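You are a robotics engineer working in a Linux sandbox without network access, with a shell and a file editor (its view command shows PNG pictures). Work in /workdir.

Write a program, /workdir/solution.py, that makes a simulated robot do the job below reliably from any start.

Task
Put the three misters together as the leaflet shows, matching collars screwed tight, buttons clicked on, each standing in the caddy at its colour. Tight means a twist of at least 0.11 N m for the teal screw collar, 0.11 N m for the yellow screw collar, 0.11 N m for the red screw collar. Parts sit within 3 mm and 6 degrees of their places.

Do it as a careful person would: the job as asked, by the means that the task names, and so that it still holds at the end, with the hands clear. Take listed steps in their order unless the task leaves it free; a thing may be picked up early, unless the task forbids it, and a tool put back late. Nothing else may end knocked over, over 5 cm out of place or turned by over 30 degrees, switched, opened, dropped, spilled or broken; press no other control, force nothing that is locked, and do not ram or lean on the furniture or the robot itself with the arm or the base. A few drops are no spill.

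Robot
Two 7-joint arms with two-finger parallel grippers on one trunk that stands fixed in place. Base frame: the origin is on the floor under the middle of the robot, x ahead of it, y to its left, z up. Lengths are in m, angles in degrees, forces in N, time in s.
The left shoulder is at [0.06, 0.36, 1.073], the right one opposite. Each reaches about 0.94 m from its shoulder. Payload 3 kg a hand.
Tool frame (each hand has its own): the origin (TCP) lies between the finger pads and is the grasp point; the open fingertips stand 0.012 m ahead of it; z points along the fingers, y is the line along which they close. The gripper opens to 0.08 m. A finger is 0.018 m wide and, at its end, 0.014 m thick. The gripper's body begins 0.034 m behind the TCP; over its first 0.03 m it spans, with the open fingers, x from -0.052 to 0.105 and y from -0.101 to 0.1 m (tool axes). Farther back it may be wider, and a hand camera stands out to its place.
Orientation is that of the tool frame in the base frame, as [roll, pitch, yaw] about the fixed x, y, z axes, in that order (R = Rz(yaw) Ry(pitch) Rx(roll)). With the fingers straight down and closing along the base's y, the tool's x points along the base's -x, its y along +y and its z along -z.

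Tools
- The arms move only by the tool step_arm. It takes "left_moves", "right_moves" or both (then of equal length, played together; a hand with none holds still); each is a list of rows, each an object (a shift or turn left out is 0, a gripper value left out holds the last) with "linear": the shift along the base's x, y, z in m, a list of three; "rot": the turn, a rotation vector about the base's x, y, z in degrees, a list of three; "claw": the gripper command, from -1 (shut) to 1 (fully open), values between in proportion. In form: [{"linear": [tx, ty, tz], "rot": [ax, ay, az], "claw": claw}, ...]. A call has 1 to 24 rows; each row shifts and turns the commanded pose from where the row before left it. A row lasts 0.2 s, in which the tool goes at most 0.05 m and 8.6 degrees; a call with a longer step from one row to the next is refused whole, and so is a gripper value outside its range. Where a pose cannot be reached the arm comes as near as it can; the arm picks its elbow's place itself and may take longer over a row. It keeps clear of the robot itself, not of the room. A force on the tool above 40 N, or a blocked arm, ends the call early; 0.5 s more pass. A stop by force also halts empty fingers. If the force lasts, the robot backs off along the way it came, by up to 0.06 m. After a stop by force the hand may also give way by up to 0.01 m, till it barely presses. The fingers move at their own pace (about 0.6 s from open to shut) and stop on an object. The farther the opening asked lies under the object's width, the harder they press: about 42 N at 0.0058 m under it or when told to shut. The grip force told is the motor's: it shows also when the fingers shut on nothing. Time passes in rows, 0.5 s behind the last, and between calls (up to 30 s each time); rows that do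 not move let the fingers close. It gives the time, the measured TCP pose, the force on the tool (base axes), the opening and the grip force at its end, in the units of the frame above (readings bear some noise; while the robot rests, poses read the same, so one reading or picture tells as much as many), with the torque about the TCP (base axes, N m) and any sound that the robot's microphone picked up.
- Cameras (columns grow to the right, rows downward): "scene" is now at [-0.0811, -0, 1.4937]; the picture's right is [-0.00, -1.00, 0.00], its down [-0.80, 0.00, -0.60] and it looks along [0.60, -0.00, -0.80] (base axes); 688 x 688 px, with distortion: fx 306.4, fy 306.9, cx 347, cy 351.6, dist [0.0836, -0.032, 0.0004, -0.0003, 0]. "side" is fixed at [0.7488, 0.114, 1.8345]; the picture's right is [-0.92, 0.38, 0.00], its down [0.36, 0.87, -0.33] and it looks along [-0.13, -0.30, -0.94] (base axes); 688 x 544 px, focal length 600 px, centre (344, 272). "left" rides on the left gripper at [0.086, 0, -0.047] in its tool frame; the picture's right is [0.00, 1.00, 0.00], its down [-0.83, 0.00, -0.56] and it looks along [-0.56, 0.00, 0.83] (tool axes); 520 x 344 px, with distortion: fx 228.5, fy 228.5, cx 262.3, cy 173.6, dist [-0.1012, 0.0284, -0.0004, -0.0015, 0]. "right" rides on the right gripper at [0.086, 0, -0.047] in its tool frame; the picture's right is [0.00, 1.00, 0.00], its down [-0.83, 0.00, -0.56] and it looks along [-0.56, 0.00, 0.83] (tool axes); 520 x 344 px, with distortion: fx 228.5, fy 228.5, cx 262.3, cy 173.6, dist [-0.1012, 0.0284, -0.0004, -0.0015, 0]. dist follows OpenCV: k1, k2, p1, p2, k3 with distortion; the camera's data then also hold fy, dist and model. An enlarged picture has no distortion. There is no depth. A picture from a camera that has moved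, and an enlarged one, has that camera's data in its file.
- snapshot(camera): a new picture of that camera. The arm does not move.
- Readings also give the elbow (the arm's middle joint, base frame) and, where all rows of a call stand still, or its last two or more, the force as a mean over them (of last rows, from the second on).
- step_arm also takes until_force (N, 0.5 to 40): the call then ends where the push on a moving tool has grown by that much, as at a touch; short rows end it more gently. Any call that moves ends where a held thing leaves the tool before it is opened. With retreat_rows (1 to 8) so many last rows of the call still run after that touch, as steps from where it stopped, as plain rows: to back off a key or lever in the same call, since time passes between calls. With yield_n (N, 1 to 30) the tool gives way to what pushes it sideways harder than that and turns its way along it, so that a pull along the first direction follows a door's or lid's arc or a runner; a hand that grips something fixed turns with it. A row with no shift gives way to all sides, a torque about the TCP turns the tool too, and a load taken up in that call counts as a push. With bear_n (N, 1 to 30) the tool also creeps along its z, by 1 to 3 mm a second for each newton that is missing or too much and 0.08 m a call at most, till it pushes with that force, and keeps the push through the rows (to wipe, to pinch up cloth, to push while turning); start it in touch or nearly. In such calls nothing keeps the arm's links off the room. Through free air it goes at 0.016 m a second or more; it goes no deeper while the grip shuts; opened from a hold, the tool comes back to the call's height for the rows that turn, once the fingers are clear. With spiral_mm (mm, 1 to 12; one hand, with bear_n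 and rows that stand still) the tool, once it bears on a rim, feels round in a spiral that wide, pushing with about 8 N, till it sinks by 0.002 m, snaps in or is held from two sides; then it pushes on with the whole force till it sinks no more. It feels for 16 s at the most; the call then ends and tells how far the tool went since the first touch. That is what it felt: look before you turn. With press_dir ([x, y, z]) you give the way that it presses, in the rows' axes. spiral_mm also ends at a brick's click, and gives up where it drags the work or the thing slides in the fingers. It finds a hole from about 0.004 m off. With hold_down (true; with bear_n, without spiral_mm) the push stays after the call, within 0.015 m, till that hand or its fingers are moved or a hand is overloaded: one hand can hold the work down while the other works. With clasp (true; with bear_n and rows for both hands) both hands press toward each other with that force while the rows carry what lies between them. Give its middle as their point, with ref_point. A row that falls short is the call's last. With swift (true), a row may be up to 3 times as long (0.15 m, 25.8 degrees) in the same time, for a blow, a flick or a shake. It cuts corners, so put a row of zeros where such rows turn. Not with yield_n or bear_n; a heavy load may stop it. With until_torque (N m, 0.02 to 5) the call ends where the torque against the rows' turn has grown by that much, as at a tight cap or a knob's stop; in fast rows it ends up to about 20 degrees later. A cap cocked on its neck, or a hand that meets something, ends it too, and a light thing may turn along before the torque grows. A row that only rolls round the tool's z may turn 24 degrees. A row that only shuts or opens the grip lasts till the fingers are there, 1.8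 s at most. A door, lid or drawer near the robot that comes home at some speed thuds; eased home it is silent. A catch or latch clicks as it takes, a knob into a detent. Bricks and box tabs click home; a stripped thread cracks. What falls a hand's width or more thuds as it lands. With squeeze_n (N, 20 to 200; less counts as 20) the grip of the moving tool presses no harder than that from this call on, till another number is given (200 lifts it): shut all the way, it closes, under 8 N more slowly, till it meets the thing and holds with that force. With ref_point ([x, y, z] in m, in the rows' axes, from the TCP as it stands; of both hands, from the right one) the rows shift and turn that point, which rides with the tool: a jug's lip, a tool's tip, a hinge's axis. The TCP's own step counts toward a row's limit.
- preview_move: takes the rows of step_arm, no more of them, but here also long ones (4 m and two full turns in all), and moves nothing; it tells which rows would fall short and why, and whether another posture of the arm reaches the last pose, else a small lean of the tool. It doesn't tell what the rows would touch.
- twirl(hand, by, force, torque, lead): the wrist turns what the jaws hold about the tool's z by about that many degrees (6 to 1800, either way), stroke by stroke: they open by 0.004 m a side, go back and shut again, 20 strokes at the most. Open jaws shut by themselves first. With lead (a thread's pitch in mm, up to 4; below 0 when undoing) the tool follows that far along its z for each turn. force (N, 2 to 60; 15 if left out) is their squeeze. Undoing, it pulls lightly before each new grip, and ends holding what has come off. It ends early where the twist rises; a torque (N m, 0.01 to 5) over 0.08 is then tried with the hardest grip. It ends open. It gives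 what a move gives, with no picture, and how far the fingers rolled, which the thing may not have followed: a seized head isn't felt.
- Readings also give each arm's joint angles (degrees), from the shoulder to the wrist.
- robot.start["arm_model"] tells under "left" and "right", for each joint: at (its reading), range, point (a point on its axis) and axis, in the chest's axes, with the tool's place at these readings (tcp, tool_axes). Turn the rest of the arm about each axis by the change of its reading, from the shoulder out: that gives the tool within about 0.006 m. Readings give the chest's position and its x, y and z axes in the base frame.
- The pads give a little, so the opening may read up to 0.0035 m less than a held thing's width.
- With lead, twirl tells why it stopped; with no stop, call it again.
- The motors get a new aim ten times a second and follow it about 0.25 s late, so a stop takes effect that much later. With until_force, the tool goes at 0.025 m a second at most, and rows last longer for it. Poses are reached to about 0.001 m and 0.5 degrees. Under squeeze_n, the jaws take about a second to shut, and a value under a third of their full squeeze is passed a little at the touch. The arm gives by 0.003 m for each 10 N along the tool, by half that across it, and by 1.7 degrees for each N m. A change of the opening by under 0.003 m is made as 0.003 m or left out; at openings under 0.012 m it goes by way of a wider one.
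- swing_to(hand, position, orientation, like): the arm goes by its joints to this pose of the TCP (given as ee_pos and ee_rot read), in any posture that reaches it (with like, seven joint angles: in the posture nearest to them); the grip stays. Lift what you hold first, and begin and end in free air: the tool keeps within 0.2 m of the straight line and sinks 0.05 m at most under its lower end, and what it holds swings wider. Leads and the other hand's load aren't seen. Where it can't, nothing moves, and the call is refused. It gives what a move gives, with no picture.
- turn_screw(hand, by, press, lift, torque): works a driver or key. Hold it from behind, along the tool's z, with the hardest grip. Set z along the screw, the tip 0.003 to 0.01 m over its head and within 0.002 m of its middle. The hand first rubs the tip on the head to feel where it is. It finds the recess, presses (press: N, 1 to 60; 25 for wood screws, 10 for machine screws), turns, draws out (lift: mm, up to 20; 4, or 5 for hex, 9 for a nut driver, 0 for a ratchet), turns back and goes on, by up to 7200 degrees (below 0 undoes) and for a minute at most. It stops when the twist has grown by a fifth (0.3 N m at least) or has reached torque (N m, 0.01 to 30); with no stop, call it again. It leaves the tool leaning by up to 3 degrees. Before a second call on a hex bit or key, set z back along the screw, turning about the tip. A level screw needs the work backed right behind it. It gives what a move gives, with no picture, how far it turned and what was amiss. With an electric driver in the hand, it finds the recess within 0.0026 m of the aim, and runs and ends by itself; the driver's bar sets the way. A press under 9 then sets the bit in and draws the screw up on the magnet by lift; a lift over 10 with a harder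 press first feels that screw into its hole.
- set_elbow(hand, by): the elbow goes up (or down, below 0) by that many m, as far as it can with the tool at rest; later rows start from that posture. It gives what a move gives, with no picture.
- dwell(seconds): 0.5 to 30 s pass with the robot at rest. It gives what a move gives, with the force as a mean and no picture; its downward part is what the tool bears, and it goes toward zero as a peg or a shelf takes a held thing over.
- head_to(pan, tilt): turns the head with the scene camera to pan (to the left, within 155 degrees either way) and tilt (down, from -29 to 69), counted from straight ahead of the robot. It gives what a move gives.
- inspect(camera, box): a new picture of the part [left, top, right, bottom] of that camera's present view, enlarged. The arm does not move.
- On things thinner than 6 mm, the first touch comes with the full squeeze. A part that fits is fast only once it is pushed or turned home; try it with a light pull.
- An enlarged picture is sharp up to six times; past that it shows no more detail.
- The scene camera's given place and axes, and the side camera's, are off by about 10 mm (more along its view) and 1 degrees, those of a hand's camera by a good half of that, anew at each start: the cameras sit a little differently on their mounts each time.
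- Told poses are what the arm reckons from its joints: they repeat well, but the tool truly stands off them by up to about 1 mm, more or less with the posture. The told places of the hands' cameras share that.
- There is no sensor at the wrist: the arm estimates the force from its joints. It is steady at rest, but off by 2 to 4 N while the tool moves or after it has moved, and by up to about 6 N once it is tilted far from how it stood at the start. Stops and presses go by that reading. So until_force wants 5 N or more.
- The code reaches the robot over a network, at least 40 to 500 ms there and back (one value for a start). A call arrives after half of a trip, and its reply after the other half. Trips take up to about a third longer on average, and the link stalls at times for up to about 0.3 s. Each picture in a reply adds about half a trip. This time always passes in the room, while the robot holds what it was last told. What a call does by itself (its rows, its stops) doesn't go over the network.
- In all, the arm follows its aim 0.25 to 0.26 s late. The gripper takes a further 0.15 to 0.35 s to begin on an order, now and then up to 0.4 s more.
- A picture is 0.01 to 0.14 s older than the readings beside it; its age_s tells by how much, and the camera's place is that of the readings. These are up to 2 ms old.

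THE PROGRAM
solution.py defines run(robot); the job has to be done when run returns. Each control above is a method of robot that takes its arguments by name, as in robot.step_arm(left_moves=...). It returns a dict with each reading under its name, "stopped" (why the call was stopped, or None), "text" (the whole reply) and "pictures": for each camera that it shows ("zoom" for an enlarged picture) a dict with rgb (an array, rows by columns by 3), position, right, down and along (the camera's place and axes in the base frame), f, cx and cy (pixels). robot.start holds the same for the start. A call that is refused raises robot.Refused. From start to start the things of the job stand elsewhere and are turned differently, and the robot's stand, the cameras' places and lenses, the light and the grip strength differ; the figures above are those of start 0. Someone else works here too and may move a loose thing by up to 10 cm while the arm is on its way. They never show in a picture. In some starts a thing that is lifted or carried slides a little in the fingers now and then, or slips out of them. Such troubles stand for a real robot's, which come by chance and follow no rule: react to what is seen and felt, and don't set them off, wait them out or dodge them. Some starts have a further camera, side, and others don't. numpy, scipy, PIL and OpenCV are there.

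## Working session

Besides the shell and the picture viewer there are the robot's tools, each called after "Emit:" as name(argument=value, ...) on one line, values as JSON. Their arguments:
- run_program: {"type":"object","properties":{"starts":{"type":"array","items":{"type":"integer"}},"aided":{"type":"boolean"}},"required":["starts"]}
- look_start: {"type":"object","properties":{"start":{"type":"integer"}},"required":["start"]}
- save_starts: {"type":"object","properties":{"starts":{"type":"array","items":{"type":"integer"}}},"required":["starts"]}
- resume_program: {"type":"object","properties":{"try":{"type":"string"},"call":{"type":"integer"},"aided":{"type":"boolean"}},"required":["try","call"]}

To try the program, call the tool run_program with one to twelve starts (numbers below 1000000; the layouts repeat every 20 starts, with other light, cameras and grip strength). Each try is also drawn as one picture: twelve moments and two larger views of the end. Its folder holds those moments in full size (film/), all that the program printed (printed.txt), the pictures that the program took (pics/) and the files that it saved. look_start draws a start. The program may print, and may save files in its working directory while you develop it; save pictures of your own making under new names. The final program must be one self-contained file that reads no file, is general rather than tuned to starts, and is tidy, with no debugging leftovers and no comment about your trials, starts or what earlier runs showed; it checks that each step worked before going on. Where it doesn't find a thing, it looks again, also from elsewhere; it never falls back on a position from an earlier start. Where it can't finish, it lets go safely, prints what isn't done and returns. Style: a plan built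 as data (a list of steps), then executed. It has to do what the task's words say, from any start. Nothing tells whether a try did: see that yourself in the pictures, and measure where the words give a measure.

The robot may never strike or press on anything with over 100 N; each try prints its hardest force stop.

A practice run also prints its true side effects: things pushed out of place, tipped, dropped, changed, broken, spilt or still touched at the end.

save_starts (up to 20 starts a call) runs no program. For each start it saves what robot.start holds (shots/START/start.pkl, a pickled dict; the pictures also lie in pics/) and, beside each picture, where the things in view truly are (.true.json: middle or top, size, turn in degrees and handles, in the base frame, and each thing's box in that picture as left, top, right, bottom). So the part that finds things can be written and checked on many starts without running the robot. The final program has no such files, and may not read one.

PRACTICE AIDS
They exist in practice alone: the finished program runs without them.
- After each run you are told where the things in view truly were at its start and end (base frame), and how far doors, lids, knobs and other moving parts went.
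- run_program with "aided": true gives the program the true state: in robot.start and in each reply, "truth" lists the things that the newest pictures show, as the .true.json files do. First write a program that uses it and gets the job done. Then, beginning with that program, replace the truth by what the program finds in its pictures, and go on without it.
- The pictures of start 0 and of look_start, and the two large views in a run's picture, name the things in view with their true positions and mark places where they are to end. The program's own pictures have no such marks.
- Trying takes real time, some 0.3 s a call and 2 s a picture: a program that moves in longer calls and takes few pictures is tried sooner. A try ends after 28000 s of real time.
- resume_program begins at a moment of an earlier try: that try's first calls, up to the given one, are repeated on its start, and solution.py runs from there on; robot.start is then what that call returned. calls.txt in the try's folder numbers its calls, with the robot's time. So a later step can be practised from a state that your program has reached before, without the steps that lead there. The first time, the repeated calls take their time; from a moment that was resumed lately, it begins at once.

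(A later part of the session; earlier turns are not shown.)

```bash
cd /workdir; cat src/h_job.py
```

```text
# ---------------------------------------------------------------------------- moving about

class Hands:
    """Both arms at the bench: choosing grips, finding ways, looking, picking up and putting down."""

    def __init__(self, robot):
        self.link, self.bench = Link(robot), Bench()
        self.arms = [Arm(self.link, "right"), Arm(self.link, "left")]
        self.chance, self.variety = np.random.default_rng(0), 0.0
        self.views = []

    def other(self, arm):
        return self.arms[arm is self.arms[0]]

    def room(self, arm, tcps, axes, opening, skip):
        """The least room round the hand and the wrist in each of these poses."""
        own, slack = hand_points(opening)
        points = np.concatenate([tcps[:, None] + own @ axes.transpose(0, 2, 1), arm.wrists(tcps, axes)[:, None]], 1)
        return least_gap(points, np.r_[slack, 0.07], self.bench.blocks(skip))

    def awkwardness(self, arm, kind, poses, rise, skip):
        """How cramped, stretched and tilted the hand is in each of these grips; inf where it cannot be."""
        tcps, axes = stacked(poses)
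        low, looking, high = (self.room(arm, tcps + z * UP, axes, kind.opening, skip) for z in (0, LOOK_RISE, 0.11))
        room = np.minimum(low, looking)
        stretch = np.maximum(arm.stretch(tcps, axes), arm.stretch(tcps + rise * UP, axes))
        cost = (10 * ramp(room, 8 * MM, 0.0) + 1.5 * ramp(np.minimum(looking, high), 0.03, 0.0)
                + 5 * ramp(stretch, 0.675, FULL_STRETCH) ** 2 + np.abs([pose.tilt for pose in poses]) / 20
                + self.variety * self.chance.random(len(poses)))
        return np.where((room > 1.5 * MM) & (stretch < FULL_STRETCH), cost, np.inf)

    def costs(self, arm, kind, foot, rise, tilts, skip):
        """The costs of the grips of a part at foot, by tilt and heading. The camera is to see the part."""
        headings = arm.headings(foot)
        poses = [kind.grip(foot, heading, tilt) for tilt in tilts for heading in headings]
        tcps, axes = stacked(poses)
        middle = foot + max(kind.shape.height - 0.03, 0.004) * UP
        eyes = tcps + LOOK_RISE * UP + axes @ arm.camera.mount()[0]
        sight = middle + np.linspace(0.12, 1, 12)[:, None] * (eyes - middle)[:, None]
        hidden = ramp(least_gap(sight, 0.0, self.bench.blocks(skip)), 0.016, 0.0)
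        cost = self.awkwardness(arm, kind, poses, rise, skip) + 3 * hidden
        return cost.reshape(len(tilts), -1) + np.abs(np.linspace(-0.5, 0.5, len(headings)))

    def seat_costs(self, arm, kind, colour, tilts):
        """The costs of putting a part into its mister. A collar also wants room to turn."""
        foot = at_height(self.bench.axis(colour), COLLAR_HOME if kind is COLLARS else kind.seat)
        skip = self.bench.mister(colour) + [self.bench.part(kind, colour)]
        cost = self.costs(arm, kind, foot, kind.over - foot[2], tilts, skip)
        return cost + 4 * (1 - free_turn(cost) / 300) if kind is COLLARS else cost

    def choose(self, part, tilts, onward):
        """The best arm and grip for a part, given the costs onward(arm) of putting it down."""
        best = (np.inf, None, None)
        for arm in self.arms:
            rise = max(LOOK_RISE, part.kind.rise)
            cost = self.costs(arm, part.kind, part.foot, rise, tilts, [part, *self.bench.around(part.foot)])
            cost = cost + onward(arm).min(1, keepdims=True) + 0.5 * (apart(arm.tcp, arm.rest.tcp) < 0.02)
            i, j = np.unravel_index(cost.argmin(), cost.shape)
            if cost[i, j] < best[0]:
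                best = (cost[i, j], arm, part.kind.grip(part.foot, arm.headings(part.foot)[j], tilts[i]))
        return best

    def travel(self, arm, goal):
        """Go to goal: up, across at the lowest height that clears everything, and down."""
        start = arm.pose
        if apart(start.tcp, goal.tcp) < 0.01 and np.linalg.norm(turn_between(start.axes, goal.axes)) < 5:
            return arm.move(goal)
        ends = [self.way_out(arm, end) for end in (start, goal)]
        vias = [[]]
        for middle in np.outer((0.5, 0.4), at_height(start.tcp + goal.tcp, 0.0)):
            limits = np.sort(arm.headings(middle))[[0, -1]]
            vias.append([Pose(middle, np.clip(end.heading, *limits), end.tilt) for end in ends])
        most, best = 0.008, None
        for z, via in itertools.product(np.arange(min(start.tcp[2], goal.tcp[2]), 1.24, 0.015), vias):
            corners = [start, ends[0], *(pose.above(z) for pose in (ends[0], *via, ends[1])), ends[1], goal]
            room = self.room_along(arm, corners)
            if room > most + 1 * MM:
                most, best = room, corners
            if room > 0.018:
                break
        if best is None:
            raise Trouble(f"the {arm.side} arm has no clear way to {np.round(goal.tcp, 3)}")
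        for pose in best[1:]:
            arm.move(pose, 0.025 if arm.hold else 0.04)

    def way_out(self, arm, end):
        """This pose, or one beside it, from which the hand is free to rise."""
        most, best = -np.inf, end
        for size, way in [(0, 0), *itertools.product((0.03, 0.06, 0.09), range(0, 360, 45))]:
            pose = end.shifted(size * level(way))
            room = self.room_along(arm, [end, pose, pose.above(TABLE + 0.22)])
            if room > most + 2 * MM:
                most, best = room, pose
            if room > 0.018:
                break
        return best

    def room_along(self, arm, corners):
        """The least room for hand and load on this way. Near its ends less is asked for."""
        tcps, axes = stacked([pose for a, b in itertools.pairwise(corners) for pose in a.towards(b, 0.015, 8)])
        to_end = np.minimum(*(np.linalg.norm(tcps - end.tcp, axis=1) for end in (corners[0], corners[-1])))
        if arm.stretch(tcps, axes)[to_end > 1 * MM].max(initial=0) > FULL_STRETCH + 3 * MM:
            return -np.inf
        skip = [arm.hold.part] if arm.hold else []
        room = self.room(arm, tcps, axes, arm.opening, skip)
        if arm.hold:
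            load = tcps[:, None] + arm.hold.points[::4] @ axes.transpose(0, 2, 1)
            room = np.minimum(room, least_gap(load, 6 * MM, self.bench.blocks(skip)))
        return (room + 0.016 * ramp(to_end, 0.06, 0.0)).min()

    def park(self, arm):
        self.travel(arm, arm.rest)

    # ---- looking

    def sweep(self, arm, points=None):
        """Pictures from all round, of the work area or of these points, a little different each time."""
        self.park(self.other(arm))
        arm.open(0.08)
        views = []
        for *tcp, heading, tilt in SURVEY[arm.side]:
            heading += 4 * self.variety * self.chance.uniform(-1, 1)
            with suppress(Trouble):
                self.travel(arm, Pose(np.array(tcp), heading, tilt))
                views.append(arm.look(points, 0.03))
        if len(views) < 3:
            raise Trouble(f"the {arm.side} hand cannot get to look at the table")
        return views

    def calibrate(self, arm, views):
        """Correct this arm's camera on the caddy, first from afar and then from near."""
        bench = self.bench
        arm.camera.white = measure_white(views)
        if bench.caddy is None:
            bench.find_caddy(views)
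        calibrate(views, bench.caddy, 0.018)
        first = not self.other(arm).camera
        if first:
            bench.find_tall_things(views)
        span = at_height(bench.caddy.middle - arm.shoulder, 0.0)
        tcp = at_height(arm.shoulder + unit(span) * min(np.linalg.norm(span), 0.74), TABLE + 0.165)
        near = []
        for roll in (60, -40, -140):
            pose = Pose(tcp, bearing(span) + arm.sign * roll)
            if self.room(arm, *stacked([pose]), arm.opening, ())[0] > 0.01:
                self.travel(arm, pose)
                near.append(arm.look(bench.caddy.points))
        if calibrate(views + near, bench.caddy, 0.003) < GOOD_FIT:
            raise Trouble(f"the {arm.side} camera's pictures do not agree on the caddy")
        arm.camera.calibrated = True
        if first:
            bench.find_tall_things(views)

    def survey(self):
        views = []
        for arm in self.arms:
            own = self.sweep(arm)
            if not arm.camera.calibrated:
                self.calibrate(arm, own)
            views += own
        self.bench.read(views)
        self.views = views

    def view_of(self, arm, points, skip, margin=0.01):
        view = arm.look(points, margin)
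        self.bench.hide_in_front(view, points.reshape(-1, 3).mean(0), skip)
        if arm.hold:
            view.cover(arm.tcp + arm.hold.points @ arm.axes.T)
        return view

    def sight(self, arm, part):
        """Measure where a part is, from near."""
        shape = part.kind.shape
        view = self.view_of(arm, part.points, [part])
        foot, share = fit_upright(view, shape, part.foot, 0.009)
        painted = part.kind is PUMPS or paint_share(view, shape, foot, part.surface) > 0.25
        if share < (FAIR_FIT if part.fitted else GOOD_FIT) or not painted:
            part.lose(part.foot)
            raise Trouble(f"{part} is not where it was seen")
        part.foot = part.last_seen = at_height(foot, part.foot[2])

    def examine(self, part):
        """Search the last survey for a part that is astray, and measure from several sides how it lies."""
        part.lose(part.last_seen)
        shape, best = part.kind.whole, (GOOD_FIT, None, UP)
        for middle, axes in self.bench.guesses(self.views, part, self.chance):
            arm = min(self.arms, key=lambda arm: apart(np.mean(SURVEY[arm.side], 0), middle))
            views = self.sweep(arm, middle + 0.6 * shape.length * np.vstack([np.eye(3), -np.eye(3)]))
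            best = max(best, fit_fallen(views, shape, middle, axes, self.bench.blocks()), key=lambda fit: fit[0])
            if best[0] > SURE_FIT:
                break
        _, part.foot, part.axis = best
        if part.foot is None:
            raise Trouble(f"{part} is not to be seen")
        part.last_seen = part.foot

    # ---- picking up and putting down

    def pick(self, arm, part, grip):
        if arm is None:
            raise Trouble(f"no hand has room to take {part}")
        self.park(self.other(arm))
        kind = part.kind
        arm.open(kind.opening)
        self.travel(arm, grip.shifted(LOOK_RISE * UP))
        self.sight(arm, part)
        self.close_on(arm, part, kind.grip(part.foot, grip.heading, grip.tilt))
        part.fitted = False
        self.lift(arm, part.foot[2] + kind.rise)

    def close_on(self, arm, part, grip, lean=0.0):
        """Sink onto a part and grip it. It leans by so many degrees along the hand's heading."""
        if self.room(arm, *stacked([grip]), part.kind.opening, [part, *self.bench.around(part.foot)])[0] < 1 * MM:
            raise Trouble(f"there is no room to grip {part}")
        arm.settle(grip.above(arm.tcp[2]))
        if arm.touch(grip.tcp[2]) and arm.tcp[2] > grip.tcp[2] + 2.5 * MM:
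            raise Trouble(f"the hand met something over {part}")
        arm.settle(Pose(at_height(grip.tcp, arm.tcp[2]), grip.heading, grip.tilt))
        arm.shut(part.kind.width)
        tilt = wrap(arm.pose.tilt + lean)
        arm.hold = Hold(part, attitude(0, tilt) @ arm.axes.T @ (part.foot - arm.tcp) * (1, 0, 1), tilt)

    @staticmethod
    def foot_in(arm):
        return arm.tcp + arm.axes @ arm.hold.point

    def lift(self, arm, height):
        """Raise what is held till its foot is at this height."""
        arm.move(arm.pose.shifted((height - self.foot_in(arm)[2]) * UP), 0.015)

    @staticmethod
    def inspect_hold(arm):
        hold = arm.hold
        if not arm.grips(hold.kind.width):
            raise Trouble(f"{hold.part} has left the hand")
        if hold.refit(arm.look(arm.tcp + hold.points @ arm.axes.T)) < 0.3:
            raise Trouble(f"{hold.part} does not sit in the fingers as it should")

    def lower(self, arm, heading, stops):
        """Lower what is held, with its foot through these places. True if it rests at the last."""
        hold = arm.hold
        for foot in stops:
            last = foot is stops[-1]
            goal = hold.pose(foot, heading)
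            arm.settle(Pose(at_height(goal.tcp, arm.tcp[2]), heading, hold.tilt), hold.point)
            if arm.touch(goal.tcp[2] - 5 * MM * last):
                break
        if not arm.grips(hold.kind.width):
            raise Trouble(f"{hold.part} has left the hand")
        return -4.0 * MM < self.foot_in(arm)[2] - stops[-1][2] < hold.kind.play

    @staticmethod
    def release(arm, foot, fitted=False):
        """Let go of what is held, whose foot now rests at this place, and rise."""
        part, arm.hold = arm.hold.part, None
        part.foot, part.fitted, part.last_seen = foot, fitted, foot
        arm.open(part.kind.opening)
        arm.move(arm.pose.shifted(LOOK_RISE * UP), 0.015)

    @staticmethod
    def best_heading(arm, foot, costs):
        headings = arm.headings(foot)
        cost = costs[0] + np.abs(headings - arm.pose.heading) / 500
        if not np.isfinite(cost.min()):
            raise Trouble(f"the {arm.side} hand has no room at {np.round(foot, 3)}")
        return headings[cost.argmin()]

    def put_down(self, arm, foot):
        """Stand what is held on a free place."""
        hold, rise = arm.hold, arm.hold.kind.rise
        costs = self.costs(arm, hold.kind, foot, rise, [hold.tilt], [hold.part, *self.bench.around(foot)])
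        heading = self.best_heading(arm, foot, costs)
        self.travel(arm, hold.pose(foot + rise * UP, heading))
        self.inspect_hold(arm)
        if not self.lower(arm, heading, [foot + rise / 3 * UP, foot]):
            raise Trouble(f"{hold.part} met something on the way down")
        self.release(arm, foot)

    def set_free(self, arm):
        """Sink as far as the hand has room or till what it holds rests on something, open and rise."""
        part, pose, arm.hold = arm.hold.part, arm.pose, None
        part.lose(arm.tcp)
        if arm.opening > 2 * MM:
            depths = np.arange(0, pose.tcp[2] - TABLE, 1 * MM)
            room = self.room(arm, *stacked([pose.shifted(-depth * UP) for depth in depths]), arm.opening, ())
            arm.touch(pose.tcp[2] - depths[max(np.argmax(room < 2 * MM) - 1, 0)])
        arm.open(part.kind.opening)
        arm.move(arm.pose.above(min(arm.tcp[2] + 0.06, TABLE + 0.2)), 0.015)

    # ---- standing up what has fallen

    @staticmethod
    def crosswise(arm, part):
        """Grips across the axis of a fallen part, each with the part's lean along its heading."""
        headings = arm.headings(part.foot)
        ways = [(bearing(part.axis) + 180 * k, part.lean * (-1) ** k) for k in range(-3, 4)]
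        if part.lean > 170:
            ways = [(heading, 180.0) for heading in headings[::2]]
        for heading, lean in ways:
            for tilt in ALL_TILTS[1:] - lean % 5 if headings.min() <= heading <= headings.max() else ():
                tcp = part.foot + (part.kind.tips + finger_drop(tilt + lean)) * part.axis
                for height in np.arange(0, 0.0125, 2 * MM):
                    yield Pose(tcp + height * UP, heading, tilt), lean, height

    def righting(self, arm, part):
        """The best way for this arm to turn a fallen part upright: cost, grip, lean and the pose to end in.

        A small part may be left leaning, to fall onto its foot or to be turned further next time.
        A pump cannot stand, so it goes into its bottle.
        """
        bench, kind, grips = self.bench, part.kind, list(self.crosswise(arm, part))
        spot = at_height(bench.axis(part.colour), kind.seat) if kind is PUMPS else bench.free_spot(arm, part)
        poses, leans, heights = zip(*grips)
        taking = self.awkwardness(arm, kind, poses, 0.08, [part, *bench.around(part.foot)]) + 300 * np.array(heights)
        leaving = self.costs(arm, kind, spot, kind.rise, ALL_TILTS, [part, *bench.around(spot)])
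        left_over = np.abs(wrap(np.add([pose.tilt for pose in poses], leans)[:, None] - ALL_TILTS))
        cost = taking[:, None] + leaving.min(1) + 20 * kind.whole.length * left_over
        i, j = np.unravel_index(cost.argmin(), cost.shape)
        end = kind.grip(spot + (kind.rise + 0.01) * UP, arm.headings(spot)[leaving[j].argmin()], ALL_TILTS[j])
        return cost[i, j], arm, poses[i], leans[i], end

    def stand_up(self, part):
        cost, arm, grip, lean, end = min((self.righting(arm, part) for arm in self.arms), key=lambda way: way[0])
        if not np.isfinite(cost):
            raise Trouble(f"no hand has room to take {part} where it has fallen")
        self.park(self.other(arm))
        arm.open(part.kind.opening)
        self.travel(arm, grip.shifted(LOOK_RISE * UP))
        self.close_on(arm, part, grip, lean)
        arm.move(arm.pose.shifted(part.kind.rise * (part.axis if part.lean < 45 else UP)), 0.015)
        if part.kind is PUMPS:
            end = arm.hold.pose(at_height(end.tcp, PUMPS.over), end.heading)
        self.travel(arm, end)
        arm.settle(end, arm.hold.point)
        self.set_free(arm)

    def recover(self, part):
        """Find a part that is astray, and turn it till it is seen to stand upright."""
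        for _ in range(5):
            self.examine(part)
            if part.lean < 5:
                part.foot, part.axis, part.astray = at_height(part.foot, max(part.foot[2], TABLE)), UP, False
                return
            self.stand_up(part)
            self.survey()
        raise Trouble(f"{part} does not stand up")


def stacked(poses):
    """The places and the axes of these poses as two arrays."""
    angles = [(-pose.tilt, pose.heading) for pose in poses]
    axes = Rotation.from_euler("yz", angles, degrees=True).as_matrix() * (-1, 1, -1)
    return np.array([pose.tcp for pose in poses]), axes


def free_turn(costs):
    """For each grip, the degrees that the hand can turn clockwise from it."""
    free = np.zeros(costs.shape)
    for j in range(costs.shape[1] - 2, -1, -1):
        free[:, j] = np.where(costs[:, j + 1] < AWKWARD, free[:, j + 1] + 10, 0)
    return free
```

```bash
cd /workdir; cat src/i_job.py src/j_plan.py; cat tmp/dbg.py tmp/build.sh tmp/brief.sh
```

```text
# ---------------------------------------------------------------------------- the job

class Job(Hands):
    """The steps of the leaflet."""

    def __init__(self, robot):
        super().__init__(robot)
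        self.turned = dict.fromkeys(COLOURS, 0.0)

    def aside(self, part):
        """The best arm and grip for moving a part to a free place."""
        return self.choose(part, STEEP_TILTS, lambda arm: self.costs(
            arm, part.kind, self.bench.free_spot(arm, part), 0.03, STEEP_TILTS, [part]))

    def move_aside(self, part):
        _, arm, grip = self.aside(part)
        self.pick(arm, part, grip)
        self.put_down(arm, self.bench.free_spot(arm, part))

    def bring_out(self, part, cost_as_it_is):
        """Move an awkwardly placed part to a free place, and before it what stands in the way."""
        bench, worthwhile = self.bench, cost_as_it_is - AWKWARD
        if cost_as_it_is < 2 * AWKWARD:
            return
        if self.aside(part)[0] >= worthwhile:
            others = [other for other in bench.loose(BOTTLES, COLLARS, BUTTONS) if other is not part]
            with bench.supposing(dict.fromkeys(others)):
                cost, _, grip = self.aside(part)
            if cost >= worthwhile:
                return
            own, slack = hand_points(part.kind.opening)
            points = grip.tcp + own @ grip.axes.T + np.array([0 * UP, LOOK_RISE * UP])[:, None]
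            bench.kept_clear.append(Block(part.foot, TABLE, 0.12))
            for other in others:
                gaps = [block.gap(points, slack).min() for block in other.blocks]
                if min(gaps) < 8 * MM:
                    self.move_aside(other)
        self.move_aside(part)

    def make_room(self):
        """Bring out the small parts that the bottles would shut in once they are in the caddy."""
        for part in [part for part in self.bench.parts.values() if part.astray]:
            self.recover(part)
        for part in self.bench.loose(COLLARS, BUTTONS):
            with self.bench.supposing(self.bench.filled()):
                later = self.aside(part)[0]
            self.bring_out(part, later)

    def straight(self, part, colour):
        """The best arm and grip for taking a part straight to that mister."""
        return self.choose(part, TILTS, lambda arm: self.seat_costs(arm, part.kind, colour, TILTS))

    def fetch(self, kind, colour):
        """Pick a part up so that it can go into its mister, by way of a free place if need be."""
        part = self.bench.part(kind, colour)
        if part.astray or part.foot is None:
            self.recover(part)
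        elif kind is BUTTONS:
            easiest = min(self.bench.loose(kind), key=lambda p: self.straight(p, colour)[0])
            part.foot, easiest.foot, easiest.last_seen = easiest.foot, part.foot, part.foot
        if kind not in (PUMPS, MISTERS):
            self.bring_out(part, self.straight(part, colour)[0])
        _, arm, grip = self.straight(part, colour)
        self.pick(arm, part, grip)
        return arm

    def sight_hole(self, arm, colour):
        caddy = self.bench.caddy
        view = self.view_of(arm, caddy.points, [arm.hold.part])
        self.bench.hide(view, [part for c in COLOURS if c != colour for part in self.bench.mister(c)])
        numbers, share = align([view], Caddy.outline, Caddy.pose, caddy.numbers, (0.004, 0.004, 2), 0.005)
        if share < GOOD_FIT:
            raise Trouble("the caddy is not where it was seen")
        self.bench.move_caddy(numbers)
        return caddy.hole(colour)

    def sight_mister(self, arm, colour, shapes, rise=0.1 * MM):
        """Measure the places of these shapes, each given with its height, on a mister's axis."""
        feet = [at_height(self.bench.axis(colour), z) for _, z in shapes]
        points = np.vstack([foot + shape.rings() for (shape, _), foot in zip(shapes, feet)])
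        view = self.view_of(arm, points, [arm.hold.part] if arm.hold else [], 0.006)
        fits = [fit_upright(view, shape, foot, 0.004, rise) for (shape, _), foot in zip(shapes, feet)]
        if min(share for _, share in fits) < FAIR_FIT:
            raise Trouble(f"the {colour} mister does not look as it should")
        return [foot for foot, _ in fits]

    def aim(self, arm, colour):
        """Where the held part's axis has to be to go home."""
        kind = arm.hold.kind
        if kind in (BOTTLES, MISTERS):
            return self.sight_hole(arm, colour)
        shapes = {PUMPS: [(NECK, CADDY_FLOOR)], COLLARS: [(NECK, CADDY_FLOOR), (PUMP, PUMPS.seat)],
                  BUTTONS: [(CAPPED, COLLAR_HOME)]}[kind]
        return np.mean(self.sight_mister(arm, colour, shapes), 0)

    @staticmethod
    def shun(arm, point):
        """An extra cost on the headings near the present one, to see and try from another side."""
        return 2.0 * (np.abs(arm.headings(point) - arm.pose.heading) < 50)

    def insert(self, arm, colour):
        """Lower what is held onto its seat in the mister. Returns the place of its foot."""
        hold, kind = arm.hold, arm.hold.kind
        for tried in range(3):
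            axis = self.bench.axis(colour)
            costs = self.seat_costs(arm, kind, colour, [hold.tilt])
            heading = self.best_heading(arm, axis, costs + self.shun(arm, axis) * bool(tried))
            self.travel(arm, hold.pose(at_height(axis, kind.over), heading))
            self.inspect_hold(arm)
            try:
                axis = self.aim(arm, colour)
            except Trouble as trouble:
                why = trouble
                continue
            if self.lower(arm, heading, [at_height(axis, kind.near), at_height(axis, kind.seat)]):
                return at_height(axis, kind.seat)
            why = "it met something on the way"
            self.lift(arm, kind.over)
        raise Trouble(f"{hold.part} does not go home: {why}")

    def confirm(self, arm, part, shapes):
        """See, from other sides if need be, that a part is in its place; else it is lost."""
        colour, axis = part.colour, part.foot
        for tried in range(3):
            with suppress(Trouble):
                if tried:
                    costs = self.seat_costs(arm, BUTTONS, colour, [0])
                    heading = self.best_heading(arm, axis, costs + self.shun(arm, axis))
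                    self.travel(arm, BUTTONS.grip(at_height(axis, BUTTONS.over), heading, 0))
                return self.sight_mister(arm, colour, shapes)
        part.lose(axis)
        raise Trouble(f"{part} is not in its place")

    def stand_bottle(self, colour):
        bottle = self.bench.part(BOTTLES, colour)
        arm = self.fetch(BOTTLES, colour)
        self.release(arm, self.insert(arm, colour), fitted=True)
        bottle.foot = at_height(self.confirm(arm, bottle, [(NECK, CADDY_FLOOR)])[0], CADDY_FLOOR)

    def drop_in_pump(self, colour):
        """Put a pump in, and set it anew if it sits off the middle of the neck."""
        pump = self.bench.part(PUMPS, colour)
        for _ in range(3):
            arm = self.fetch(PUMPS, colour)
            self.release(arm, self.insert(arm, colour), fitted=True)
            neck, foot = self.confirm(arm, pump, [(NECK, CADDY_FLOOR), (PUMP, PUMPS.seat)])
            pump.foot = at_height(foot, PUMPS.seat)
            if apart(neck, foot) < 1.6 * MM:
                break

    def stroke(self, arm, colour):
        """Press on the held collar and turn it clockwise as far as the hand can go."""
        axis, pose = self.foot_in(arm), arm.pose
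        headings = arm.headings(axis)
        index = np.abs(headings - pose.heading).argmin()
        angle = free_turn(self.seat_costs(arm, COLLARS, colour, [pose.tilt]) - 4)[0, index]
        angle = min(angle, max(THREAD_TURN - self.turned[colour], 60))
        arm.bear(SCREW_PRESS, [{}] * 4)
        if angle:
            arm.bear(SCREW_PRESS, arm.roll(-angle, axis))
        self.turned[colour] += pose.heading - arm.pose.heading
        arm.bear(1, [{}] * 3)
        self.release(arm, self.foot_in(arm), fitted=True)

    def start_collar(self, colour):
        if self.bench.part(COLLARS, colour).fitted:
            return
        arm = self.fetch(COLLARS, colour)
        collar, self.turned[colour] = arm.hold.part, 0.0
        collar.foot, collar.fitted = self.insert(arm, colour), True
        self.stroke(arm, colour)

    def take_collar(self, colour):
        """Grip a collar on its mister, at the start of the longest turn that a hand can make."""
        collar = self.bench.part(COLLARS, colour)
        choices = []
        for arm in self.arms:
            cost = self.seat_costs(arm, COLLARS, colour, TILTS) + 0.5 * (apart(arm.tcp, arm.rest.tcp) < 0.02)
            i, j = np.unravel_index(cost.argmin(), cost.shape)
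            choices.append((cost[i, j], arm, arm.headings(collar.foot)[j], TILTS[i]))
        cost, arm, heading, tilt = min(choices, key=lambda choice: choice[0])
        if not np.isfinite(cost):
            raise Trouble(f"no hand has room at {collar}")
        self.park(self.other(arm))
        arm.open(COLLARS.opening)
        self.travel(arm, COLLARS.grip(collar.foot, heading, tilt).shifted(LOOK_RISE * UP))
        foot, = self.sight_mister(arm, colour, [(capped(PUMPS.seat - collar.foot[2]), collar.foot[2])], 0.5 * MM)
        collar.foot = foot
        self.close_on(arm, collar, COLLARS.grip(foot, heading, tilt))
        return arm

    def screw_down(self, colour):
        """Turn a collar stroke by stroke till it has run down its thread."""
        collar = self.bench.part(COLLARS, colour)
        for _ in range(20):
            self.stroke(self.take_collar(colour), colour)
            if self.turned[colour] > THREAD_TURN - 20 and collar.foot[2] < COLLAR_HOME + 2 * MM:
                return self.bench.join(colour)
        raise Trouble(f"{collar} does not run down its thread")

    def twist(self, arm):
        """Turn the collar against the bottle in the other hand till it is tight.

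        The torque readings drift while the arms move but are steady at rest, so the twist
        is measured as the change in them when the other hand lets go of the bottle.
        """
        def reading():
            return (arm.reading("ft_torque")[2] - helper.reading("ft_torque")[2]) / 2

        helper, start, proofs = self.other(arm), arm.pose, 0
        for _ in range(60):
            helper.shut(2 * BOTTLE.radius)
            if start.heading - arm.pose.heading > 75 or not arm.grips(COLLARS.width):
                arm.open(COLLARS.opening)
                arm.settle(Pose(arm.tcp, start.heading, start.tilt))
                arm.shut(COLLARS.width)
            stopped = arm.step([{"rot": [0, 0, -5]}]).get("stopped")
            if not arm.grips(COLLARS.width):
                continue
            if stopped:
                raise Trouble(f"the twist was stopped: {stopped}")
            held = reading()
            helper.open(2 * BOTTLE.radius + 0.008)
            proofs += held - reading() > TIGHT
            if proofs == 2:
                return
        raise Trouble("the collar turns without getting tight")

    def twist_in_both_hands(self, arm):
        """Hold the mister up, bring the other hand to its bottle, twist, and take that hand away."""
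        helper, hold = self.other(arm), arm.hold
        meeting = hold.pose(np.array([0.55, 0.05 * arm.sign, TABLE + 0.245]), -30 * arm.sign)
        self.travel(arm, meeting)
        self.inspect_hold(arm)
        arm.settle(hold.pose(self.foot_in(arm), meeting.heading))
        heading = 70 * arm.sign
        body = Pose(self.foot_in(arm) + 0.028 * UP - 0.003 * level(heading), heading, 90.0)
        way = [helper.rest, Pose(np.array([0.55, 0.35 * helper.sign, 1.15]), heading, 30.0),
               body.shifted(-0.15 * level(heading)), body.shifted(-0.04 * level(heading))]
        helper.open(0.08)
        passed = []
        try:
            for pose in way:
                helper.move(pose)
                passed.append(pose)
            helper.settle(body)
            self.twist(arm)
        finally:
            helper.open(0.08)
            for pose in passed[::-1]:
                helper.move(pose)

    def tighten(self, colour):
        """Lift the mister by its collar, twist it tight and stand it back."""
        body = self.bench.part(MISTERS, colour)
        arm = self.fetch(MISTERS, colour)
        self.twist_in_both_hands(arm)
        self.release(arm, self.insert(arm, colour), fitted=True)
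        body.foot = at_height(self.confirm(arm, body, [(CAPPED, COLLAR_HOME)])[0], CADDY_FLOOR)

    def click_button(self, colour):
        button = self.bench.part(BUTTONS, colour)
        arm = self.fetch(BUTTONS, colour)
        self.link.heard = ""
        foot = self.insert(arm, colour)
        for force in (16, 26):
            if "snap" not in self.link.heard:
                arm.bear(force, [{}] * 6)
        arm.bear(1, [{}] * 3)
        if "snap" not in self.link.heard:
            self.lift(arm, BUTTONS.over)
            raise Trouble(f"{button} did not click")
        self.release(arm, foot, fitted=True)

    def put_away(self, arm):
        """Free a hand: a mister goes into its hole, a pump back to where it was, the rest onto the table."""
        part = arm.hold.part
        if part.fitted:
            self.release(arm, part.foot, fitted=True)
        elif part.kind is MISTERS:
            self.release(arm, self.insert(arm, part.colour), fitted=True)
        else:
            self.put_down(arm, part.foot if part.kind is PUMPS else self.bench.free_spot(arm, part))

    def let_go(self):
        """Put away what the hands hold and raise them."""
        for arm in self.arms:
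            for _ in range(2):
                with suppress(Exception):
                    if arm.hold and arm.grips(arm.hold.kind.width) and not arm.hold.part.astray:
                        self.put_away(arm)
            with suppress(Trouble):
                if arm.hold:
                    self.set_free(arm)
                arm.open(min(arm.opening + 0.008, 0.08))
                arm.move(arm.pose.above(TABLE + 0.16), 0.02)


# ---------------------------------------------------------------------------- the plan

@dataclass(frozen=True)
class Step:
    text: str
    action: object
    colour: str = None
    optional: bool = False


def for_each(*steps):
    return [Step(text.format(colour), action, colour) for colour in COLOURS for text, action in steps]


PLAN = [
    Step("find the caddy and the parts", Job.survey),
    Step("bring out small parts that would be shut in", Job.make_room, optional=True),
    *for_each(("stand the {} bottle in the caddy", Job.stand_bottle)),
    *for_each(("put a pump into the {} bottle", Job.drop_in_pump)),
    Step("look for the collars and buttons again", Job.survey, optional=True),
    *for_each(("start the {} collar on its thread", Job.start_collar),
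              ("screw the {} collar down", Job.screw_down),
              ("twist the {} collar tight", Job.tighten)),
    *for_each(("click a button onto the {} mister", Job.click_button)),
]


def attempt(job, step):
    """Do a step, looking round afresh after each failure. True if it worked."""
    for tried in range(ATTEMPTS):
        job.variety = 0.7 * tried
        try:
            if tried and step.action is not Job.survey:
                job.survey()
            step.action(job, *[step.colour] * bool(step.colour))
            return True
        except Exception as trouble:
            print(f"{step.text}: {trouble}")
            job.let_go()
    return False


def run(robot):
    job, undone = Job(robot), []
    for step in PLAN:
        blocked = any(earlier.colour in (step.colour, None) for earlier in undone)
        if (blocked or not attempt(job, step)) and not step.optional:
            undone.append(step)
    for arm in job.arms:
        with suppress(Trouble):
            job.park(arm)
    for step in undone:
        print(f"Not done: {step.text}")
    if not undone:
        print("All three misters are put together and stand in the caddy.")


# DEV HOOKS
import pickle as _pk, sys as _sys, traceback as _tb
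np.set_printoptions(precision=1,suppress=True,linewidth=200)
LOG=[]; _J={}; _T={}
_OUT=open('log.txt','w') if __name__!='solution' else None
def print(*a,**k): __import__('builtins').print(*a,file=_OUT,flush=True)
def _say(*a): print('%7.1f'%_J['job'].link.state['time_s'],*a)
def _caller():
    f=_sys._getframe(2); n=[]
    while f and len(n)<6:
        if not f.f_code.co_name.startswith(('_','<')): n.append(f.f_code.co_name)
        f=f.f_back
    return n
_call=Link.call
def _c(self,control,**k):
    r=_call(self,control,**k)
    if r.get('stopped') and 'until_force' not in k: _say('STOP',control,r['stopped'])
    if r.get('heard'): _say('HEARD',r['heard'])
    return r
Link.call=_c
_look=Arm.look
def _l(self,points=None,margin=.008):
    v=_look(self,points,margin); st=self.link.state
    P=dict(jpg=cv2.imencode('.jpg',v.rgb,[cv2.IMWRITE_JPEG_QUALITY,98,cv2.IMWRITE_JPEG_SAMPLING_FACTOR,cv2.IMWRITE_JPEG_SAMPLING_FACTOR_444])[1],f=v.focal[0],fy=v.focal[1],cx=v.centre[0]+.5,cy=v.centre[1]+.5,dist=v.dist)
    P.update(cam=self.side,tag=[n for n in _caller() if n!='view_of'][0],tcp=v.tcp,axes=v.axes,open=v.opening,truth=st.get('truth'),t=st['time_s'],corr=self.camera.correction.copy(),white=self.camera.white,mount=(self.camera.place,self.camera.axes),fits=[],hold=self.hold and (self.hold.kind.name,self.hold.offset.copy(),self.hold.tilt))
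    v.log=P; v.index=len(LOG); LOG.append(P); return v
Arm.look=_l
def _near(view,p,word=None):
    T=[t for t in view.log['truth'] or [] if 'foot_top_z' in t and (word is None or word in t['name'])]
    if not T: return ''
    t=min(T,key=lambda t:apart(t['centre'],p)); return 'true %s d %s z %s tilt %s'%(t['name'],(np.array(t['centre'][:2])-p[:2])*1e3,t['foot_top_z'],t.get('tilt'))
_NAMES={id(v):k for k,v in list(globals().items()) if isinstance(v,Shape)}
_WORD={'NECK':'bottle','BOTTLE':'bottle','PUMP':'pump','COLLAR':'collar','BUTTON':'button','CAPPED':'pump','MISTER':'bottle','WHOLE_PUMP':'pump','SHOULDERS':'bottle'}
_align=align
def align(views,outline,pose,start,spread,reach,correction=lambda x:None):
    x,share=_align(views,outline,pose,start,spread,reach,correction)
    if len(views)==1 and hasattr(views[0],'log'):
        v=views[0]; o,R=pose(x); px=v.project(o+outline(v,x)[0]@R.T); v.log['fits'].append(dict(start=np.array(start),x=x,share=share,px=px[sample(v.open,px)>.99])); v.log['mask']=cv2.imencode('.png',(v.open*255).astype(np.uint8))[1]
        if outline is Caddy.outline: _say('  #%d caddy %.2f shift'%(v.index,share),(x-start)*[1e3,1e3,1])
    elif len(x)==9: _say('  calib %.2f'%share,x*[1e3,1e3,1,1e3,1e3,1e3,10,10,10])
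    return x,share
_fu=fit_upright
def fit_upright(view,shape,foot,reach,rise=.1*MM):
    x,share=_fu(view,shape,foot,reach,rise); n=_NAMES.get(id(shape),'CAPPED'); view.log['fits'][-1]['shape']=n
    _say('  #%d %s %.2f'%(view.index,n,share),x*1e3,'shift',(x-foot)*1e3,_near(view,x,_WORD.get(n))); return x,share
_ps=paint_share
def paint_share(view,shape,foot,surface):
    p=_ps(view,shape,foot,surface); _say('     paint %.2f'%p); return p
_refit=Hold.refit
def _r(self,view):
    o,t=self.offset.copy(),self.tilt; s=_refit(self,view); foot=view.tcp+view.axes@self.point
    _say('  #%d hold %s %.2f'%(view.index,self.kind.name,s),o*1e3,'d',(self.offset-o)*1e3,'dtilt %.1f'%(self.tilt-t),'z %.1f'%(foot[2]*1e3),_near(view,foot,_WORD[_NAMES[id(self.kind.whole)]])); return s
Hold.refit=_r
def _wrap(cls,name,after):
    f=getattr(cls,name)
    def _g(self,*a,**k):
        r=f(self,*a,**k); after(self,r,*a); return r
    setattr(cls,name,_g)
_pick=Hands.pick
def _p(s,arm,part,grip): _say('pick',part,arm.side,int(grip.heading),grip.tilt); _pick(s,arm,part,grip)
Hands.pick=_p
_wrap(Hands,'lower',lambda s,r,arm,h,stops:_say('  lower',r,'h %d'%h,(s.foot_in(arm)-stops[-1])*1e3,arm.reading('wrist_force')))
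_wrap(Hands,'close_on',lambda s,r,arm,*a:_say('  grip',arm.side,'%.1f'%(arm.opening*1e3),arm.hold.offset*1e3,'F %.0f'%arm.reading('grip_force')))
_wrap(Job,'stroke',lambda s,r,arm,c:_say('  stroke',int(s.turned[c]),'z %.1f'%(s.bench.part(COLLARS,c).foot[2]*1e3),arm.reading('joint angles')[6]))
_TW=[]
def _rel(s,arm):
    if not s.link.robot.start.get('truth'): return ''
    c=arm.hold.part.colour; T=s.link.robot.snapshot(camera=s.other(arm).side).get('truth') or []
    y={t['name'].split()[-1]:t.get('yaw') for t in T if t['name'].startswith(c) and t['name'].split()[-1] in('bottle','collar')}
    try: return 'rel %.0f'%wrap(y['collar']-y['bottle'])
    except Exception: return str(y)
_twist=Job.twist
def _tw(s,arm):
    a=_rel(s,arm); h=arm.pose.heading; helper=s.other(arm); op=helper.open
    def rd(): return (arm.reading('ft_torque')[2]-helper.reading('ft_torque')[2])/2
    def o(w): b=rd(); op(w); _TW.append(b-rd())
    helper.open=o
    try: _twist(s,arm)
    finally: del helper.open; _say('  twist',np.round(np.array(_TW)*100).astype(int),a,_rel(s,arm),'hand %.0f'%(arm.pose.heading-h)); _TW.clear()
Job.twist=_tw
def _rd(b,r,views):
    T={}
    for v in views:
        for t in v.log['truth'] or []: T[t['name'],tuple(np.round(t['centre'],2))]=t
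    class _V: log=dict(truth=list(T.values()))
    _say('read caddy',b.caddy.numbers*[1e3,1e3,1],'stand',b.stand,'leaflet',b.leaflet and (b.leaflet[0]*1e3,b.leaflet[1]),'bare',len(b.bare))
    for p in b.parts.values():
        if not p.fitted:
            n='' if p.foot is None else _near(_V,p.foot,p.kind.name.replace('body','bottle')); print('        ',p,None if p.foot is None else p.foot*1e3,n.split(' z ')[0])
_wrap(Bench,'read',_rd)
def _lose(p,r,place):
    j=_J['job']; _say('LOST',p,place*1e3,[round(a.opening*1e3,1) for a in j.arms])
    if j.link.robot.start.get('truth'):
        for t in j.link.robot.snapshot(camera='scene').get('truth') or []:
            if p.kind.name.replace('body','bottle') in t['name']: print('       ',t['name'],np.array(t['centre'])*1e3,t.get('foot_top_z'),t.get('tilt'))
_wrap(Part,'lose',_lose)
_ff=fit_fallen
def fit_fallen(views,shape,middle,axes,blocks):
    r=_ff(views,shape,middle,axes,blocks); sh,foot,axis=r; m=foot+axis*shape.middle[2]
    T=[t for v in views for t in v.log['truth'] or [] if _WORD[_NAMES[id(shape)]] in t['name']]; t=min(T,key=lambda t:np.linalg.norm(t['centre']-m),default=None)
    _say('  #%d-%d fallen %.2f'%(views[0].index,views[-1].index,sh),'guess',middle*1e3,'mid',m*1e3,'lean %.0f bearing %.0f'%(np.degrees(np.arccos(np.clip(axis[2],-1,1))),bearing(axis)),t and (t['name'],t['centre'],t['tilt']))
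    axes=turn(np.degrees(np.arccos(np.clip(axis[2],-1,1)))*level(bearing(axis)+90))
    for v in views: v.log['fits'].append(dict(share=sh,px=v.project(foot+shape.outline(v,foot,axes)[0]@axes.T)))
    return r
_wrap(Hands,'righting',lambda s,r,arm,part:_say('  righting',arm.side,'%.1f'%r[0],'grip',r[2].tcp*1e3,'h %.0f t %.0f lean %.0f'%(r[2].heading,r[2].tilt,r[3]),'end',r[4].tcp*1e3,'h %.0f t %.0f'%(r[4].heading,r[4].tilt)))
_lg=Job.let_go
def _lg2(s):
    e=_sys.exc_info()[1]
    if e is not None and not isinstance(e,Trouble): print(_tb.format_exc())
    _lg(s)
Job.let_go=_lg2
_init=Job.__init__
def _i(self,robot): _init(self,robot); _J['job']=self
Job.__init__=_i
_attempt=attempt
def attempt(job,step):
    _say('==',step.text); r=_attempt(job,step); _pk.dump(LOG,open('log.pkl','wb')); return r
_run=run
def run(robot):
    try: _run(robot)
    except Exception: print(_tb.format_exc())
    finally: _pk.dump(LOG,open('log.pkl','wb')); _say('end')
#!/bin/bash
cd /workdir; if [ "$1" = clean ]; then cat src/*.py > solution.py; else cat src/*.py tmp/dbg.py > solution.py; fi; python -c "import solution" && wc -l solution.py
#!/bin/bash
# the unusual lines of a log
grep -vE "^ +[0-9.]+ +(#[0-9]+ (hold|caddy|NECK|PUMP|BOTTLE|COLLAR|BUTTON|CAPPED|SHOULDERS)|paint|grip|lower True|calib|stroke|read|pick|==|HEARD (snap|click))|^         the|^        [a-z]" /workdir/runs/$1/log.txt | cut -c1-${2:-190} | sed 's/  */ /g'
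```

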